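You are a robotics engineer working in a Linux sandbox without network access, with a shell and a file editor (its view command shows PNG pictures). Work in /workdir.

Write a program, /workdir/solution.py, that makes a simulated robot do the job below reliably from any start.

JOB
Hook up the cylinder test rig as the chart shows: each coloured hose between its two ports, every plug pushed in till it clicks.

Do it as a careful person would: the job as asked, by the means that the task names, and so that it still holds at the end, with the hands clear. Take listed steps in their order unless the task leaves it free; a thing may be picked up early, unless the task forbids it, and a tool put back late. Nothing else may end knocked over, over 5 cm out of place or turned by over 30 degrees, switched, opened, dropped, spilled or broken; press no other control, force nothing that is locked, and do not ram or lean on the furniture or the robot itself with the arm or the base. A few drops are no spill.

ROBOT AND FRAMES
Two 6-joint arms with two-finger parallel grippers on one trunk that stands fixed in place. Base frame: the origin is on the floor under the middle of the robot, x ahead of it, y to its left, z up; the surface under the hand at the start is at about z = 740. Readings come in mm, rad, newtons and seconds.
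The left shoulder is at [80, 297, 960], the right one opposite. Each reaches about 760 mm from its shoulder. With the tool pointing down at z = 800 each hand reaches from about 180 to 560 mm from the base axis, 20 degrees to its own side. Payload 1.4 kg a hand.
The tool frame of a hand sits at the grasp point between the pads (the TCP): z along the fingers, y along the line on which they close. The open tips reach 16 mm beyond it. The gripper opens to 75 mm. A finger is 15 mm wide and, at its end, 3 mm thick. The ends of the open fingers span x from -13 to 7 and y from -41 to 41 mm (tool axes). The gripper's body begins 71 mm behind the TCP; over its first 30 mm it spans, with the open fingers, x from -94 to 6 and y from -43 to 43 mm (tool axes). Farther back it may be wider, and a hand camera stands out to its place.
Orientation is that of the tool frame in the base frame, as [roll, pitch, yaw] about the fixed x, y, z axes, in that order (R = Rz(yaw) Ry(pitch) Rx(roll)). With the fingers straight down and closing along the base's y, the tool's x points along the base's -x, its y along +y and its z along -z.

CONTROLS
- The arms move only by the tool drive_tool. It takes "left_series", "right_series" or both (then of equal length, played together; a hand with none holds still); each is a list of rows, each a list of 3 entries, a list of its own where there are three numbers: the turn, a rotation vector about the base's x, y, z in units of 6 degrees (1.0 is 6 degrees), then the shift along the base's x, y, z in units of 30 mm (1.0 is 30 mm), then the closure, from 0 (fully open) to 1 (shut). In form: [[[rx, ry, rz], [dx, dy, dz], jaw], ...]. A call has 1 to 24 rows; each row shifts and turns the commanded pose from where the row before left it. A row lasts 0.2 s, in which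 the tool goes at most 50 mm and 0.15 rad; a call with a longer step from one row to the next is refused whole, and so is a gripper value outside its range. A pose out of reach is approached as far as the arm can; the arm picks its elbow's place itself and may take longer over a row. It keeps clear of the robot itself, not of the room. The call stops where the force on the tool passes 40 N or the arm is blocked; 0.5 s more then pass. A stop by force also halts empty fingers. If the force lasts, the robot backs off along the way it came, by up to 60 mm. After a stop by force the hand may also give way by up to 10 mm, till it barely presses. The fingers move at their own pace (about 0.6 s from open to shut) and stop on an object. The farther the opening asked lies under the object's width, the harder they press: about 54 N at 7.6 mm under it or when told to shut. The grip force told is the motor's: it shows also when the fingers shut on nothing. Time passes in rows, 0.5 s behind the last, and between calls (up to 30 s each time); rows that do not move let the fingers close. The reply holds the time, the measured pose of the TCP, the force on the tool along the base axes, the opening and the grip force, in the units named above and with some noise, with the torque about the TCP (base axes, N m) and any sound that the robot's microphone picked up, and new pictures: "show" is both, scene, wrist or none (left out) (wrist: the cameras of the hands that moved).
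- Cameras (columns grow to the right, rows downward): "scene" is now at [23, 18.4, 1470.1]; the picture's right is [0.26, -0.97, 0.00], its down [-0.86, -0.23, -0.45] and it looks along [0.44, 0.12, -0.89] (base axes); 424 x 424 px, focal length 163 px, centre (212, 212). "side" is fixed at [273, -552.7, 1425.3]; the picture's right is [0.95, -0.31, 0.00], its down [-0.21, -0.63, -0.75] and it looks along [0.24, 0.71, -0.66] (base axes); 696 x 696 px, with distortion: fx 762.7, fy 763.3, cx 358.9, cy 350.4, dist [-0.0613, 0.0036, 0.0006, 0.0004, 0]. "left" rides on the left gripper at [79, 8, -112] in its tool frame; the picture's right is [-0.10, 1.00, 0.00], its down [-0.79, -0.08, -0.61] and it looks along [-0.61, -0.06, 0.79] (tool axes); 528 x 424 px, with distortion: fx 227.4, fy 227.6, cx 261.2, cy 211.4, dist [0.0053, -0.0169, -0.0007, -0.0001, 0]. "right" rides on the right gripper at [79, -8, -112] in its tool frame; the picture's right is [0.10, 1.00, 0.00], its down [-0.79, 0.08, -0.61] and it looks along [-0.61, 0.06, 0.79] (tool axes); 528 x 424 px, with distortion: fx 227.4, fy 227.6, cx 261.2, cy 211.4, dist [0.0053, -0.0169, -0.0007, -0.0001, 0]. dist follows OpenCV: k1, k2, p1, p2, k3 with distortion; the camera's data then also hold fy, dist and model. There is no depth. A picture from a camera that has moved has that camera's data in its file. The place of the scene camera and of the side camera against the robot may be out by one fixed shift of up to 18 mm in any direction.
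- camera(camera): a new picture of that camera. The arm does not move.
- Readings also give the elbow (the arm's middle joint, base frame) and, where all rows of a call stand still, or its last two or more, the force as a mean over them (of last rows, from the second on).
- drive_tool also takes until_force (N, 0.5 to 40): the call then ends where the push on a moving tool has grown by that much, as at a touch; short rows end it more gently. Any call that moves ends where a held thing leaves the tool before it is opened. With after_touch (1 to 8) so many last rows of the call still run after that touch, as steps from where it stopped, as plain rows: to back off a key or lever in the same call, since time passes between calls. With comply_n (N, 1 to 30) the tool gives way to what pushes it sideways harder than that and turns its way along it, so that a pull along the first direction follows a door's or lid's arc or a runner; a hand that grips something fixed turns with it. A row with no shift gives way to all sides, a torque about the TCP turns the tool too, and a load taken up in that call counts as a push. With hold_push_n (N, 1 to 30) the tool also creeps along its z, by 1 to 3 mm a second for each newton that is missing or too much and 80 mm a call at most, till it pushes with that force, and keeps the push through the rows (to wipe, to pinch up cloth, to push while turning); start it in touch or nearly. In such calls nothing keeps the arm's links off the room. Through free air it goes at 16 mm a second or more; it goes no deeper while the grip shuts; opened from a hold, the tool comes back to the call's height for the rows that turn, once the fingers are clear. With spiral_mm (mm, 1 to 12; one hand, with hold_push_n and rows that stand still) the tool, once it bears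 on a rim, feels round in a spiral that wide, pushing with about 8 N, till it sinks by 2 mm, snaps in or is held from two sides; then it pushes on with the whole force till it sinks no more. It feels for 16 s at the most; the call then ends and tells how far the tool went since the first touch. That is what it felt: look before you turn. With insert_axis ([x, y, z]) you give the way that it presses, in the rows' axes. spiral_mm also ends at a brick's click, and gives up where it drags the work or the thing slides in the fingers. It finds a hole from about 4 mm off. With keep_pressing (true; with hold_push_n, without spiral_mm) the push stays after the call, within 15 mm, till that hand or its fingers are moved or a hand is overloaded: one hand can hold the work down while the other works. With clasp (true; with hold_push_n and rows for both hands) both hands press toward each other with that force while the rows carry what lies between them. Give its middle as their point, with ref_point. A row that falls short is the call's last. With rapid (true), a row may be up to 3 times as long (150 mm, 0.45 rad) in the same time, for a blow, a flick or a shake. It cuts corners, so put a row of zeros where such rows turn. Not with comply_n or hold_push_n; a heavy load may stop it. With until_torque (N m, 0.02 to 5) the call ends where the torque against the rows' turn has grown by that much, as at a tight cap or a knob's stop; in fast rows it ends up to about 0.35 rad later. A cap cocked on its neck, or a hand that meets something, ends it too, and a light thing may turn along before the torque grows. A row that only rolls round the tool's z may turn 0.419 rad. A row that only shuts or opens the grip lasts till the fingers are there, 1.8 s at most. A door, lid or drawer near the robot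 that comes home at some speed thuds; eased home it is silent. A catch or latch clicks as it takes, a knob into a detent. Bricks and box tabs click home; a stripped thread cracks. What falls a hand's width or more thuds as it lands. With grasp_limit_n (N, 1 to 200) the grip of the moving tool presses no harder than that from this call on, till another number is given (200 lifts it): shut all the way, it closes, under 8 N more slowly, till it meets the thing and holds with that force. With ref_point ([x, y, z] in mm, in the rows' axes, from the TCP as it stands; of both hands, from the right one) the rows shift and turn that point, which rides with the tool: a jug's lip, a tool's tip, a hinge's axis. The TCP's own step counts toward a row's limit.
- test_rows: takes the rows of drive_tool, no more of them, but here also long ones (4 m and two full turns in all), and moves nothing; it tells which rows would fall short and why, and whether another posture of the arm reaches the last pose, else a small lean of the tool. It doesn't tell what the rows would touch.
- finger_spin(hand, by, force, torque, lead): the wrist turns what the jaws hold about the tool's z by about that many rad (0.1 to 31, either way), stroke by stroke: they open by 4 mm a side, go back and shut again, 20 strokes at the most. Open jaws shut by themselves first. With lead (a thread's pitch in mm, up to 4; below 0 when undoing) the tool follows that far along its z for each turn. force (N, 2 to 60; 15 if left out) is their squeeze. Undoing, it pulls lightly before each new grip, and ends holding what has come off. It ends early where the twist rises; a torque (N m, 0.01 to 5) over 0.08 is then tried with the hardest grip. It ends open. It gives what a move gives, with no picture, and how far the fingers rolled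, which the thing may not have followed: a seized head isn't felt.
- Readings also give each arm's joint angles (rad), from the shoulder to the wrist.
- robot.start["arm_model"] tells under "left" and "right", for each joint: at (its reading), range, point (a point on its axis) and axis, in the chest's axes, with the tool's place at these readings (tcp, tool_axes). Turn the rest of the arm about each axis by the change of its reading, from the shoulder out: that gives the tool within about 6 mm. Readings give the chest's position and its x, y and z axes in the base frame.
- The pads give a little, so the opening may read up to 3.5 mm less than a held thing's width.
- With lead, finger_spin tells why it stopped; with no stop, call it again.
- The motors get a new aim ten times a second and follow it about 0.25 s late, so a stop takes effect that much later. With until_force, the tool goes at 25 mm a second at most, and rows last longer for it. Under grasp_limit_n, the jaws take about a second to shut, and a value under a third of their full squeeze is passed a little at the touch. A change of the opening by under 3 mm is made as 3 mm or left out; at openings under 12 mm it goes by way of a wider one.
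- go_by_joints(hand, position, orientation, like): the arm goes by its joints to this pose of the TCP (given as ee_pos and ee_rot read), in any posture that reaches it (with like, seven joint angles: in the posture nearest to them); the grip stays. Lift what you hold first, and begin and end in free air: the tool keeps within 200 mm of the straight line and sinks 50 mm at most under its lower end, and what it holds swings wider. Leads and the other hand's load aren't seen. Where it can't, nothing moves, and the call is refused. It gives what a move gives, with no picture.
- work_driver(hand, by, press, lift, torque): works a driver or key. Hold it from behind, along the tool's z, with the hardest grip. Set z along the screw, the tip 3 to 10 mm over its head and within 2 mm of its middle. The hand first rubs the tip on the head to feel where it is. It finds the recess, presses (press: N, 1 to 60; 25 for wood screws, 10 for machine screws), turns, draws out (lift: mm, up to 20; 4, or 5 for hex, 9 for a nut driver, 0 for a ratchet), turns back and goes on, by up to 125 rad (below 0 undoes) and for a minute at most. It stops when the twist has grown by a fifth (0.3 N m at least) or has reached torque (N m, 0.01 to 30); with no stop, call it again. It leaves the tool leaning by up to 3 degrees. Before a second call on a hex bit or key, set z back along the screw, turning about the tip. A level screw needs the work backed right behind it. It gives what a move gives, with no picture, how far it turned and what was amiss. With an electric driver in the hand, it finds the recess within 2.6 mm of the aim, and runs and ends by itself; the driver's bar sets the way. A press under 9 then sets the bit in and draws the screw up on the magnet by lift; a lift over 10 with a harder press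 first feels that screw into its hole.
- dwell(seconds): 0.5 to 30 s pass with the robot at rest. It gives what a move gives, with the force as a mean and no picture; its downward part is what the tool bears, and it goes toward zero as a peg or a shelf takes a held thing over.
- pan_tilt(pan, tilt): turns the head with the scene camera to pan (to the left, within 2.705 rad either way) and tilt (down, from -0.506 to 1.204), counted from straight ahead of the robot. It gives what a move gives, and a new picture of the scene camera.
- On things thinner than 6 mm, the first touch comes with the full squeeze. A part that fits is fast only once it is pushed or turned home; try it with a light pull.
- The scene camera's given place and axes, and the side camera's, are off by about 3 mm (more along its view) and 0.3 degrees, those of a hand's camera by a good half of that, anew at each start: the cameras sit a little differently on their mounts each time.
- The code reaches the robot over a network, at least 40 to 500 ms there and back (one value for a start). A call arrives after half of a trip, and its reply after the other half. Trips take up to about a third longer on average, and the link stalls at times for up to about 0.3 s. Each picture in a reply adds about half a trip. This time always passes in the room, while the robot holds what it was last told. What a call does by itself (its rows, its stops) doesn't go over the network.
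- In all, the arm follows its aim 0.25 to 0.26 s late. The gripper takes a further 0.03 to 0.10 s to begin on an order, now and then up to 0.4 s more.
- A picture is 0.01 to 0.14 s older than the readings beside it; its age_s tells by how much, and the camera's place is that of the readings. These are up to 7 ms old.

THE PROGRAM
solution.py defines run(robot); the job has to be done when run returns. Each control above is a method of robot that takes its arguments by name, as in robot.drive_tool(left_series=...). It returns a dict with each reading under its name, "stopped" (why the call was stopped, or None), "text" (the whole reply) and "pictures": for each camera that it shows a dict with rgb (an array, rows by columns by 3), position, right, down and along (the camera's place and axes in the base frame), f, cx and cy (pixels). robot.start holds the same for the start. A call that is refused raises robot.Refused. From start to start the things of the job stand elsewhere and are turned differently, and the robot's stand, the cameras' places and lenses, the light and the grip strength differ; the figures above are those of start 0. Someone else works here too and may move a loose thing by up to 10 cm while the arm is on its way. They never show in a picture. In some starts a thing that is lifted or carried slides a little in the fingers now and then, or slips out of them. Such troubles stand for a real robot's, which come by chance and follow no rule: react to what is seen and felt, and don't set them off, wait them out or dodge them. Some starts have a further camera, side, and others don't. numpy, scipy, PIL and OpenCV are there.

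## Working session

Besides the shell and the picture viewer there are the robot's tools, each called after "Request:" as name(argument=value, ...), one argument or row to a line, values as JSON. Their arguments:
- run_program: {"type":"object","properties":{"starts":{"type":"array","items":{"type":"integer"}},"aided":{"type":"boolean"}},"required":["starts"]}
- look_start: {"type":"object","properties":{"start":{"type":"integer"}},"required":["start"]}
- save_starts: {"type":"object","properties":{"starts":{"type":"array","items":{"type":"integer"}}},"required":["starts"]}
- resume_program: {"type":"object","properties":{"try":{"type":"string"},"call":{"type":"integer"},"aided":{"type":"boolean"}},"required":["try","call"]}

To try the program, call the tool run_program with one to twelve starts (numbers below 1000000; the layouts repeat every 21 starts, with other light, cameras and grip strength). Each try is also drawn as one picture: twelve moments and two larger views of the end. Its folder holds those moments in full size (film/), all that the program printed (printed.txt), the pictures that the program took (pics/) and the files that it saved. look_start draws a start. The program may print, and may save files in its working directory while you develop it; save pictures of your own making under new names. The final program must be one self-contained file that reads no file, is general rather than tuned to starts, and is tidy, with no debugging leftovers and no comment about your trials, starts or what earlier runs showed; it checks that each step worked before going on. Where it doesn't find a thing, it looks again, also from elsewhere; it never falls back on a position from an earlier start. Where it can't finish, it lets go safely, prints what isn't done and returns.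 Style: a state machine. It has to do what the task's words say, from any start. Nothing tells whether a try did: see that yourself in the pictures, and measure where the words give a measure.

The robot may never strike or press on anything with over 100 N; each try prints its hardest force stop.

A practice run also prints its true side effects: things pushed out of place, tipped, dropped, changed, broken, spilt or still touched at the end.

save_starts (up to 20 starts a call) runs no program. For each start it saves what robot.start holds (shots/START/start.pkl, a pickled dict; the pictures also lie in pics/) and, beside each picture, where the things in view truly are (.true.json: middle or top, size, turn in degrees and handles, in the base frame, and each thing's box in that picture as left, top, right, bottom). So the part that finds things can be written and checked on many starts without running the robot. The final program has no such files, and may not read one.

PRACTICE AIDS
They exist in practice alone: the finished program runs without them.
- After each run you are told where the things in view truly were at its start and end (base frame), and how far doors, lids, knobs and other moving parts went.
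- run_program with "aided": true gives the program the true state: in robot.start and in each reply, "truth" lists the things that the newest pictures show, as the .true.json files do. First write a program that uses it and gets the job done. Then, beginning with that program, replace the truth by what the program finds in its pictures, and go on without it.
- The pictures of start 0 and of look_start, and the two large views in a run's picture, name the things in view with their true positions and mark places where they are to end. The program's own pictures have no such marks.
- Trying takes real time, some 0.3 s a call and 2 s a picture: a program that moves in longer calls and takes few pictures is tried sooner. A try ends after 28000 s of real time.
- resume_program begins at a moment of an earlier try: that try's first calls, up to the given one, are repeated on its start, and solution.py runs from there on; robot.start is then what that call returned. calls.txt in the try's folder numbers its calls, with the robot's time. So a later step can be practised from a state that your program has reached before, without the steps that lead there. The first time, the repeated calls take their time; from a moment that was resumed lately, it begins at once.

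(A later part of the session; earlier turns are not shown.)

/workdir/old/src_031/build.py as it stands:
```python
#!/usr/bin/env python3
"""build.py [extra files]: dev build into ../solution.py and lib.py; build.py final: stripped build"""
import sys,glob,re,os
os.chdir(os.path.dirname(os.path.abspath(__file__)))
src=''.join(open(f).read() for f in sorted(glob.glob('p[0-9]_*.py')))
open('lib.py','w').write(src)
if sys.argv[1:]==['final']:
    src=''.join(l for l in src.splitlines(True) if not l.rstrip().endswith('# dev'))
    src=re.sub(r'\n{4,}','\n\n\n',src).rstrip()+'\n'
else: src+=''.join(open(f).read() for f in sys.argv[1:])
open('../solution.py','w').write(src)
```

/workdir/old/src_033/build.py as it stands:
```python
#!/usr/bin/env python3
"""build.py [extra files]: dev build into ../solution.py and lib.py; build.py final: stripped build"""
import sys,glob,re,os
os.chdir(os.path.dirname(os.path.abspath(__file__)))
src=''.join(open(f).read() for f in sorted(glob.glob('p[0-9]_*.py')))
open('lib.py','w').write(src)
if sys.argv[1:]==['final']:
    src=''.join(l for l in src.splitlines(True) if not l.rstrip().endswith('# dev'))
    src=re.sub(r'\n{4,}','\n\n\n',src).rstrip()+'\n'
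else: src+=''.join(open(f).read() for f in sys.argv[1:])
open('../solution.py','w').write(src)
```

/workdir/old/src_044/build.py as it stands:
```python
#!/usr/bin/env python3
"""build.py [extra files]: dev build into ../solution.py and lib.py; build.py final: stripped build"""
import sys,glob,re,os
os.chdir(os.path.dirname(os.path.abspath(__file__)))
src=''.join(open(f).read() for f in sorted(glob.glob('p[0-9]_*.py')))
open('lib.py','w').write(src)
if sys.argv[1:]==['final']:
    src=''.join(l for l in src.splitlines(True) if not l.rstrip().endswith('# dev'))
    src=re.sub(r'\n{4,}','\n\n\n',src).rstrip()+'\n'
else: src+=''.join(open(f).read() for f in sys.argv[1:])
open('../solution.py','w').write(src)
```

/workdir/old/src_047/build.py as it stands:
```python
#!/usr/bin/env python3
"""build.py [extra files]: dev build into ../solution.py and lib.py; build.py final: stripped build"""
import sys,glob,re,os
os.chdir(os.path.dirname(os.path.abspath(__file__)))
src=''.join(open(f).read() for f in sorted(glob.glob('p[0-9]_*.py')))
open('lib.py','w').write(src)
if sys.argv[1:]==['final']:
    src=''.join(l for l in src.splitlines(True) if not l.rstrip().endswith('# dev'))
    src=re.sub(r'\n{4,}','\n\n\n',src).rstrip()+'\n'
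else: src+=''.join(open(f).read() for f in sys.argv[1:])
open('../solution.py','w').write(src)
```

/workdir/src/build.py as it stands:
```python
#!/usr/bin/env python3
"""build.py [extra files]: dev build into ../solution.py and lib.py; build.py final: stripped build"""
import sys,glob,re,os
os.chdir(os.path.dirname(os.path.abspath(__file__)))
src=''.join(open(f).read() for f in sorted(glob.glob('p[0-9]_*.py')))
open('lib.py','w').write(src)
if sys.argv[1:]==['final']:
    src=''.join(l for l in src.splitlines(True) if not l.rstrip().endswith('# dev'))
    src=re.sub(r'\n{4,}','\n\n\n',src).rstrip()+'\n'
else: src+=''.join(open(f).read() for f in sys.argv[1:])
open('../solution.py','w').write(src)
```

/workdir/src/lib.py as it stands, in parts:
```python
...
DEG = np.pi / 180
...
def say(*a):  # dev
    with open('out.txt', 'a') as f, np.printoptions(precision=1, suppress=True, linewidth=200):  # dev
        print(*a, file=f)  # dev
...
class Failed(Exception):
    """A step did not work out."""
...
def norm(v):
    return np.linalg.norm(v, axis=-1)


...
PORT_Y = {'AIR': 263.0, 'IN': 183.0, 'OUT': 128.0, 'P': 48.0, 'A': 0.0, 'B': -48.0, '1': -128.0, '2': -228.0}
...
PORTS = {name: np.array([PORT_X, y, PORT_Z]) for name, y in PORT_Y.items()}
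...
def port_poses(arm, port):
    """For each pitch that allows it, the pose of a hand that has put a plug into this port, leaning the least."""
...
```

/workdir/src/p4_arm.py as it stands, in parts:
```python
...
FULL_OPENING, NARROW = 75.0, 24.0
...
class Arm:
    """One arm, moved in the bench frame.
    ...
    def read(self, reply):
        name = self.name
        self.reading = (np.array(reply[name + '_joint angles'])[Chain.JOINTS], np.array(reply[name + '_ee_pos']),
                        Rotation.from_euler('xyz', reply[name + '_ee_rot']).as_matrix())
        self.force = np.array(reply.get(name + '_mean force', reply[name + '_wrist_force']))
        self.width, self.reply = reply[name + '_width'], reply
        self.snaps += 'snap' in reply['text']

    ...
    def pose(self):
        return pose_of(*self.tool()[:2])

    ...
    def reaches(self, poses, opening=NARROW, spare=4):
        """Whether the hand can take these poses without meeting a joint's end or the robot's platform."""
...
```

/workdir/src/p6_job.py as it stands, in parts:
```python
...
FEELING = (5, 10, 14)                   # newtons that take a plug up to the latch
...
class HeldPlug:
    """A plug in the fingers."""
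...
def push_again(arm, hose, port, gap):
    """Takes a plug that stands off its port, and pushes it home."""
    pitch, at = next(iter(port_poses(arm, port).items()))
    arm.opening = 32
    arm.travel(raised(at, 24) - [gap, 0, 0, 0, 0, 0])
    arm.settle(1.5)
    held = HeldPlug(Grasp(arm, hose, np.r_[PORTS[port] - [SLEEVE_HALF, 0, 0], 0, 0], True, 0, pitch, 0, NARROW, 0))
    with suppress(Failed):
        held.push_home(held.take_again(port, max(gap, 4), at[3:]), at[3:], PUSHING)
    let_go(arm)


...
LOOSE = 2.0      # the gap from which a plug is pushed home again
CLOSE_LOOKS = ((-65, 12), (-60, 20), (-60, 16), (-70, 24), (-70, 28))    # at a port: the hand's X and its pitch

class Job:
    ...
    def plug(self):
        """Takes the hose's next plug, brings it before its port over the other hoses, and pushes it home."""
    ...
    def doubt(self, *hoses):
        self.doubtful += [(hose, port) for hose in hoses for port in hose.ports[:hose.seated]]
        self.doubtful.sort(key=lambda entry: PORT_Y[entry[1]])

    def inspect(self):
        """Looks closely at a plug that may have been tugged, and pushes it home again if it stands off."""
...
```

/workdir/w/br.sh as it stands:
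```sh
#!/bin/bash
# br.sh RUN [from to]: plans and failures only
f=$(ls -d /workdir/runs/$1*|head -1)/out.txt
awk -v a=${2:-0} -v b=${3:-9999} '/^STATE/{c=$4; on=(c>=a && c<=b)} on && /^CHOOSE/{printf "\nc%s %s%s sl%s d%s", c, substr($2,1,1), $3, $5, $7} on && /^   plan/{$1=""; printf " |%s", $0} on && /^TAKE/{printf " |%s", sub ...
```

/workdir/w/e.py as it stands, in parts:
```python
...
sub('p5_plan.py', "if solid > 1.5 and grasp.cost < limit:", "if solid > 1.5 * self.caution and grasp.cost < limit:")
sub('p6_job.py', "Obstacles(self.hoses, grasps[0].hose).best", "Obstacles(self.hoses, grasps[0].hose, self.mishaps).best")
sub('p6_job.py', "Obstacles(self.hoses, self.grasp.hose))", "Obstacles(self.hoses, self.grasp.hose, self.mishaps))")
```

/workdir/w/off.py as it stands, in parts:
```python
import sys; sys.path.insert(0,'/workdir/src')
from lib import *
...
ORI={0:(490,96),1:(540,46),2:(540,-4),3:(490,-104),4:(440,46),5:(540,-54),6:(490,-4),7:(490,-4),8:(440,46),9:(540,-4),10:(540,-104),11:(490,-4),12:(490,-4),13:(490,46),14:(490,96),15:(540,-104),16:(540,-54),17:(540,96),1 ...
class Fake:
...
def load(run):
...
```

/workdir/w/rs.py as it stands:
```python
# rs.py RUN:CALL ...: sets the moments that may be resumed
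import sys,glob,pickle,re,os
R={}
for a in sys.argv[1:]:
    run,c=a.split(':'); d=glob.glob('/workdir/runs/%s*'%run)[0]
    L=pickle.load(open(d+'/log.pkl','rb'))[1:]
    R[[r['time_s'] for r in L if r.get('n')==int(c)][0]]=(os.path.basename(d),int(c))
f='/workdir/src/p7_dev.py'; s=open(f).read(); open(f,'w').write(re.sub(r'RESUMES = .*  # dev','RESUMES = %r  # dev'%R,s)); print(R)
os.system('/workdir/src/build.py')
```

```bash
cd /workdir/w; python3 - <<'E'
import os; os.chdir('/workdir/src')
def rep(f,a,b):
    s=open(f).read(); assert s.count(a)==1,(f,a,s.count(a)); open(f,'w').write(s.replace(a,b))
rep('p6_job.py','''    pitch, at = next(iter(port_poses(arm, port).items()))
''','''    poses = port_poses(arm, port)
    if not poses:
        raise Failed(f'port {port} is out of reach')
    pitch, at = next(iter(poses.items()))
''')
E
../src/build.py; cat > lk.py <<'E'
from off import *
for D in sorted(glob.glob('/workdir/runs/047_*'))+sorted(glob.glob('/workdir/runs/044_*'))[:6]:
    log=pickle.load(open(D+'/log.pkl','rb')); arms={h:Arm(Fake(log[0]),h) for h in ('left','right')}
    for r in log[1:]:
        if 'view' in r: arms[r['view']['h']].fit=r['view']['fit']
    out=''
    for p in PORT_Y:
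        a=min(arms.values(), key=lambda arm: norm(PORTS[p] + arm.fit[6:9] - arm.chain.points[0]))
        ok=a.reaches(np.array([pose(x,PORT_Y[p],90,0,pi) for x,pi in CLOSE_LOOKS]),FULL_OPENING); pp=port_poses(a,p)
        out+=' %s%s:%s/%s'%(p,a.name[0],''.join('.x'[int(not o)] for o in ok),'-' if not pp else '%.0f,%.0f'%tuple(next(iter(pp.values()))[4:]/DEG))
    print(ORI[int(D.split('start')[1])%21],out)
E
python3 lk.py
```

```text
(490, 96)  AIRl:...../33,0 INl:...../33,0 OUTl:...../33,0 Pl:...../33,0 Al:...../33,0 Bl:...../33,0 1r:...../33,0 2r:...../33,0
(540, 46)  AIRl:...../33,0 INl:...../33,0 OUTl:...../33,0 Pl:...../33,0 Al:...../33,0 Br:...../33,0 1r:...../33,0 2r:...../33,0
(540, -4)  AIRl:...../33,0 INl:...../33,0 OUTl:...../33,0 Pl:...../33,0 Ar:...../33,0 Br:...../33,0 1r:...../33,0 2r:...../33,0
(490, -104)  AIRl:...../33,0 INl:...../33,0 OUTl:...../33,0 Pr:...../33,0 Ar:...../33,0 Br:...../33,0 1r:...../33,0 2r:...../33,0
(440, 46)  AIRl:...../33,0 INl:...../33,0 OUTl:...../33,0 Pl:...../33,0 Al:...../33,0 Br:...../33,0 1r:...../33,0 2r:...../33,0
(540, -54)  AIRl:...../33,0 INl:...../33,0 OUTl:...../33,0 Pr:...../33,0 Ar:...../33,0 Br:...../33,0 1r:...../33,0 2r:...../33,0
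(490, -4)  AIRl:...../33,0 INl:...../33,0 OUTl:...../33,0 Pl:...../33,0 Al:...../33,0 Br:...../33,0 1r:...../33,0 2r:...../33,0
(540, -4)  AIRl:...../33,0 INl:...../33,0 OUTl:...../33,0 Pl:...../33,0 Ar:...../33,0 Br:...../33,0 1r:...../33,0 2r:...../33,0
(540, -104)  AIRl:...../33,0 INl:...../33,0 OUTl:...../33,0 Pr:...../33,0 Ar:...../33,0 Br:...../33,0 1r:...../33,0 2r:...../33,0
(490, 96)  AIRl:...../33,0 INl:...../33,0 OUTl:...../33,0 Pl:...../33,0 Al:...../33,0 Bl:...../33,0 1r:...../33,0 2r:...../33,0
(540, 96)  AIRl:...../33,0 INl:...../33,0 OUTl:...../33,0 Pl:...../33,0 Al:...../33,0 Bl:...../33,0 1r:...../33,0 2r:...../33,0
(540, 96)  AIRl:...../33,0 INl:...../33,0 OUTl:...../33,0 Pl:...../33,0 Al:...../33,0 Bl:...../33,0 1r:...../33,0 2r:...../33,0
(440, 46)  AIRl:...../33,0 INl:...../33,0 OUTl:...../33,0 Pl:...../33,0 Al:...../33,0 Br:...../33,0 1r:...../33,0 2r:...../33,0
(440, 46)  AIRl:...../33,0 INl:...../33,0 OUTl:...../33,0 Pl:...../33,0 Al:...../33,0 Bl:...../33,0 1r:...../33,0 2r:...../33,0
(440, -54)  AIRl:...../33,0 INl:...../33,0 OUTl:...../33,0 Pr:...../33,0 Ar:...../33,0 Br:...../33,0 1r:...../33,0 2r:...../33,0
(440, 46)  AIRl:...../33,0 INl:...../33,0 OUTl:...../33,0 Pl:...../33,0 Al:...../33,0 Br:...../33,0 1r:...../33,0 2r:...../33,0
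(490, -4)  AIRl:...../33,0 INl:...../33,0 OUTl:...../33,0 Pl:...../33,0 Ar:...../33,0 Br:...../33,0 1r:...../33,0 2r:...../33,0
(440, 46)  AIRl:...../33,0 INl:...../33,0 OUTl:...../33,0 Pl:...../33,0 Al:...../33,0 Br:...../33,0 1r:...../33,0 2r:...../33,0
```

```bash
cd /workdir/src; sed -i 's/(-60, 16), (-70, 24), (-70, 28))/(-60, 16), (-70, 28))/' p6_job.py; cat > e5.py <<'E'
def SCRIPT(job):
    global PUSHING, FEELING
    keep, latch, feel = PUSHING, HeldPlug.latch, FEELING
    PUSHING = keep[:0]; FEELING = (5, 9); HeldPlug.latch = lambda *a: True
    state = job.plug()
    PUSHING = keep; HeldPlug.latch = latch; FEELING = feel
    job.doubt(job.hose)
    while job.doubtful: job.inspect()
    say('RES loose', job.loose, [(h.colour, h.seated) for h in job.hoses])
    return None
E
cd ..; for s in 231017 231010; do w/br.sh 047_start$s | grep -E "^c[0-9]+ (b1|y1)"; done
```

```text
c199 y1 sl57 d262 | move yellow [-126 92 -121] [[-115 101 -143]] cost -66 |l yaw59 r0
c220 y1 sl19 d302 | move yellow [-219 72 -151] [[-183 25 -118]] cost -71 |l yaw29 r0
c241 y1 sl42 d278 | plug yellow [-228 -59 -112] cost 0 |l yaw-113 r0
c360 b1 sl58 d386 | plug blue [-225 99 97] cost 0 |r yaw97 r0
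c195 y1 sl31 d291 | plug yellow [-271 -22 -130] cost 0 |l yaw-130 r0
c313 b1 sl69 d378 | move red [-107 280 76] [[-55 235 64]] cost 0 |l yaw76 r0
c335 b1 sl67 d362 | move blue [-172 37 80] [[-199 27 85]] cost -38 |l yaw-100 r20
c362 b1 sl62 d370 | plug blue [-196 98 89] cost 1 |r yaw89 r0
```

```bash
cd /workdir/w; python3 rs.py 047_start231017:360 047_start231010:195; ../src/build.py e5.py
```

```text
{638.6: ('047_start231017', 360), 390.9: ('047_start231010', 195)}
```

Request:
resume_program(
  try="047_start231010",
  call=195,
)

```text
start 231010: the program ran to its end; ended at 493 s after 54 calls; force stops 0; side effects: none; picture: runs/052_start231010/film.png
truly, at the start (base frame, mm): red air hose middle [397.0, 29.0, 744.0]; red hose plug middle [433.0, 180.0, 747.0], turned -13.0 degrees; red hose plug middle [360.0, -123.0, 747.0], turned -12.0 degrees; yellow air hose middle [481.0, -164.0, 744.0]; yellow hose plug middle [478.0, -8.0, 747.0], turned 1.0 degrees; yellow hose plug middle [485.0, -320.0, 747.0], turned -180.0 degrees; green air hose middle [289.0, -96.0, 744.0]; green hose plug middle [307.0, 59.0, 747.0], turned 171.0 degrees; green hose plug middle [271.0, -251.0, 747.0], turned -6.0 degrees; blue air hose middle [441.0, -80.0, 744.0]; blue hose plug middle [506.0, 132.0, 747.0], turned -18.0 degrees; blue hose plug middle [376.0, -291.0, 747.0], turned -18.0 degrees; teal mailer right front ear middle [301.0, 370.0, 741.0], turned to -0.0 degrees (shut 90.0, open 0.0); teal mailer front wall middle [300.0, 485.0, 741.0], turned to 0.0 degrees (shut 90.0, open 0.0); teal mailer right outer wall middle [383.0, 365.0, 741.0], turned to -0.0 degrees (shut 90.0, open 0.0); teal mailer middle [383.0, 485.0, 741.0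], turned -90.0 degrees
truly, at the end (base frame, mm): red air hose middle [397.0, 29.0, 744.0]; red hose plug middle [433.0, 180.0, 748.0], turned 167.0 degrees; red hose plug middle [364.0, -124.0, 748.0], turned -17.0 degrees; yellow air hose middle [435.0, -12.0, 773.0]; yellow hose plug middle [519.0, 25.0, 782.0], turned 91.0 degrees; yellow hose plug middle [519.0, -55.0, 781.0], turned 88.0 degrees; green air hose middle [434.0, -189.0, 777.0]; green hose plug middle [519.0, -151.0, 782.0], turned 90.0 degrees; green hose plug middle [519.0, -231.0, 782.0], turned 90.0 degrees; blue air hose middle [382.0, -190.0, 747.0]; blue hose plug middle [372.0, 32.0, 748.0], turned 5.0 degrees; blue hose plug middle [386.0, -411.0, 748.0], turned 178.0 degrees; teal mailer front wall middle [300.0, 485.0, 741.0], turned to 0.0 degrees (shut 90.0, open 0.0); teal mailer left front ear middle [301.0, 600.0, 741.0], turned to -0.0 degrees (shut 90.0, open 0.0); teal mailer middle [383.0, 485.0, 741.0], turned -90.0 degrees; teal mailer left outer wall middle [383.0, 605.0, 741.0], turned to -0.0 degrees (shut 90.0, open 0.0)
truly, parts that move: teal mailer right front ear turns from 90 (shut) to 0 (open) degrees: -0 at the start, -0 to -0 on the way, -0 at the end; teal mailer front wall turns from 90 (shut) to 0 (open) degrees: 0 at the start, 0 to 0 on the way, 0 at the end; teal mailer right outer wall turns from 90 (shut) to 0 (open) degrees: -0 at the start, -0 to -0 on the way, -0 at the end; teal mailer right inner wall turns from 90 (shut) to 0 (open) degrees: 0 at the start, 0 to 0 on the way, 0 at the end; teal mailer left front ear turns from 90 (shut) to 0 (open) degrees: -0 at the start, -0 to -0 on the way, -0 at the end; teal mailer left outer wall turns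 from 90 (shut) to 0 (open) degrees: -0 at the start, -0 to -0 on the way, -0 at the end; teal mailer right wall top turns from 90 (shut) to 0 (open) degrees: 0 at the start, 0 to 0 on the way, 0 at the end
```

Request:
resume_program(
  try="047_start231017",
  call=360,
)

```text
start 231017: the program ran to its end; ended at 706 s after 39 calls; force stops 0; side effects: none; picture: runs/053_start231017/film.png
truly, at the start (base frame, mm): red air hose middle [390.0, 224.0, 744.0]; red hose plug middle [405.0, 379.0, 747.0], turned -5.0 degrees; red hose plug middle [376.0, 68.0, 747.0], turned -4.0 degrees; yellow air hose middle [497.0, 187.0, 744.0]; yellow hose plug middle [515.0, 342.0, 747.0], turned -7.0 degrees; yellow hose plug middle [479.0, 32.0, 747.0], turned 172.0 degrees; green air hose middle [312.0, 112.0, 744.0]; green hose plug middle [329.0, 267.0, 747.0], turned 172.0 degrees; green hose plug middle [296.0, -43.0, 747.0], turned -6.0 degrees; blue air hose middle [458.0, 28.0, 744.0]; blue hose plug middle [423.0, 246.0, 747.0], turned 8.0 degrees; blue hose plug middle [493.0, -190.0, 747.0], turned 9.0 degrees; steel tyre middle [453.0, -270.0, 752.0], turned -90.0 degrees; teal mailer right inner wall middle [383.0, 506.0, 741.0], turned to 0.0 degrees (shut 90.0, open 0.0); teal mailer right wall top middle [383.0, 535.0, 741.0], turned to 0.0 degrees (shut 90.0, open 0.0); flanged inner race middle [398.0, -350.0, 758.0], turned -90.0 degrees
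truly, at the end (base frame, mm): red air hose middle [380.0, 229.0, 744.0]; red hose plug middle [405.0, 383.0, 748.0], turned 174.0 degrees; red hose plug middle [351.0, 75.0, 748.0], turned -11.0 degrees; yellow air hose middle [435.0, 189.0, 774.0]; yellow hose plug middle [519.0, 225.0, 782.0], turned 90.0 degrees; yellow hose plug middle [519.0, 145.0, 782.0], turned 87.0 degrees; green air hose middle [435.0, 15.0, 773.0]; green hose plug middle [519.0, 49.0, 782.0], turned 94.0 degrees; green hose plug middle [519.0, -31.0, 782.0], turned 83.0 degrees; blue air hose middle [394.0, 3.0, 753.0]; blue hose plug middle [392.0, 210.0, 748.0], turned -12.0 degrees; blue hose plug middle [519.0, -131.0, 782.0], turned -88.0 degrees; steel tyre middle [453.0, -270.0, 752.0], turned -90.0 degrees; teal mailer right front ear middle [301.0, 570.0, 741.0], turned to -0.0 degrees (shut 90.0, open 0.0); teal mailer right wall top middle [383.0, 535.0, 741.0], turned to 0.0 degrees (shut 90.0, open 0.0); teal mailer right inner wall middle [383.0, 506.0, 741.0], turned to 0.0 degrees (shut 90.0, open 0.0)
truly, parts that move: teal mailer right inner wall turns from 90 (shut) to 0 (open) degrees: 0 at the start, 0 to 0 on the way, 0 at the end; teal mailer right wall top turns from 90 (shut) to 0 (open) degrees: 0 at the start, 0 to 0 on the way, 0 at the end; teal mailer right front ear turns from 90 (shut) to 0 (open) degrees: -0 at the start, -0 to -0 on the way, -0 at the end; teal mailer right outer wall turns from 90 (shut) to 0 (open) degrees: -0 at the start, -0 to -0 on the way, -0 at the end
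```

```bash
cd /workdir; grep -h -E "^RES|SHORT|Error|   gap|heard|regrip|press (9|15.5) " runs/05[23]*/out.txt | cut -c1-170
```

```text
   press 9 depth 5.9 tip [8.3 1.5 2. ] [ 0.7 34.2 -0.2] F [-8.1  0.3  1.9] rel [-0.7  2.8]
   gap OUT 0.4 [-0.2  0. ] q 0.71 all [0.4 7.1 0.5 7.  4.8 4.4] drift [0.9 0.7 0.3]
   gap P 6.1 [-0.4  0.1] q 0.68 all [6.1 6.8 6.1 6.8 6.2 6.7] drift [ 0.1 -1.9 -0.5]
   regrip 13.4 [-0.1 -0.6  0.2] F [-1.1  0.4  4.7]
   press 15.5 depth 9.1 tip [ 4.5 -2.8  2.4] [ 0.8 33.7 -0.2] F [-10.8   4.9   3.7] rel [-1.5  1.2]
   press 24.5 depth 15.9 tip [11.6 -2.1  4.4] [-2.3 34.2  0.1] F [-11.4   2.5  -3.8] rel [-1.  2.] heard: snap
   gap P 0.6 [0.  0.1] q 0.60 all [0.6 6.  0.7 6.  1.1 5.8] drift [-0.3 -0.9 -0.2]
RES loose set() [('green', 2), ('yellow', 2), ('blue', 0), ('red', 0)]
   press 9 depth 5.9 tip [ 8.3 -1.2  1.5] [-0.7 33.5  6.3] F [-8.  -1.1 -1.2] rel [1.  1.9]
   gap A 15.0 [ 0. -0.] q 0.03 all [ 0.   0.   5.   0.  15.   0.3] drift [ 0.2  1.1 -0.8]
   gap A 5.0 [-0.  0.] q 0.00 all [ 0.  0.  5.  0. 10.  0.] drift [-0.1  0.6 -0.6]
   gap A 0.0 [0. 0.] q 0.00 all [ 0.  0.  5.  0. 10.  0.] drift [ 0.   0.9 -0.5]
   gap 2 -0.4 [-0.   0.1] q 0.67 all [-0.5  6.6 -0.4  6.7  5.5  4.2] drift [-0.5 -0.1  0.4]
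RES loose set() [('green', 2), ('yellow', 2), ('blue', 1), ('red', 0)]
```

```bash
cd /workdir/w; python3 rs.py; cd ../src; ./build.py final; cd ..; python3 -m py_compile solution.py; awk 'length>120' solution.py; grep -c -E "# dev|say\(|LOG|pickle|SCRIPT" solution.py; diff old/final_048.py solution.py; cp solution.py old/final_054.py; rm -rf old/src_054; cp -r src old/src_054
```

```text
{}
0
878c878
<                 raise Failed(f'the {self.name} arm was held up')
---
>                 raise Failed(self.reply['stopped'] or f'a pose is out of reach of the {self.name} arm')
1400c1400,1403
<     pitch, at = next(iter(port_poses(arm, port).items()))
---
>     poses = port_poses(arm, port)
>     if not poses:
>         raise Failed(f'port {port} is out of reach')
>     pitch, at = next(iter(poses.items()))
1414c1417,1418
< LOOSE = 1.8      # the gap from which a plug is pushed home again
---
> LOOSE = 2.0      # the gap from which a plug is pushed home again
> CLOSE_LOOKS = ((-65, 12), (-60, 20), (-60, 16), (-70, 28))    # at a port: the hand's X and its pitch
1585d1588
<         arm, gap = self.arms[hose.side], np.inf
1587,1588c1590,1594
<         self.arms[-hose.side].park()
<         for x, pitch in ((-50, 5), (-65, 12), (-40, 5)):
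---
>         arm = min(self.arms.values(), key=lambda arm: norm(PORTS[port] + arm.fit[6:9] - arm.chain.points[0]))
>         self.arms[-arm.side].park()
>         places = np.array([pose(x, PORT_Y[port], 90, 0, pitch) for x, pitch in CLOSE_LOOKS])
>         gap = np.inf
>         for place in places[arm.reaches(places, FULL_OPENING)][:3]:
1592c1598
<             arm.travel(pose(x, PORT_Y[port], 90, 0, pitch))
---
>             arm.travel(place)
```

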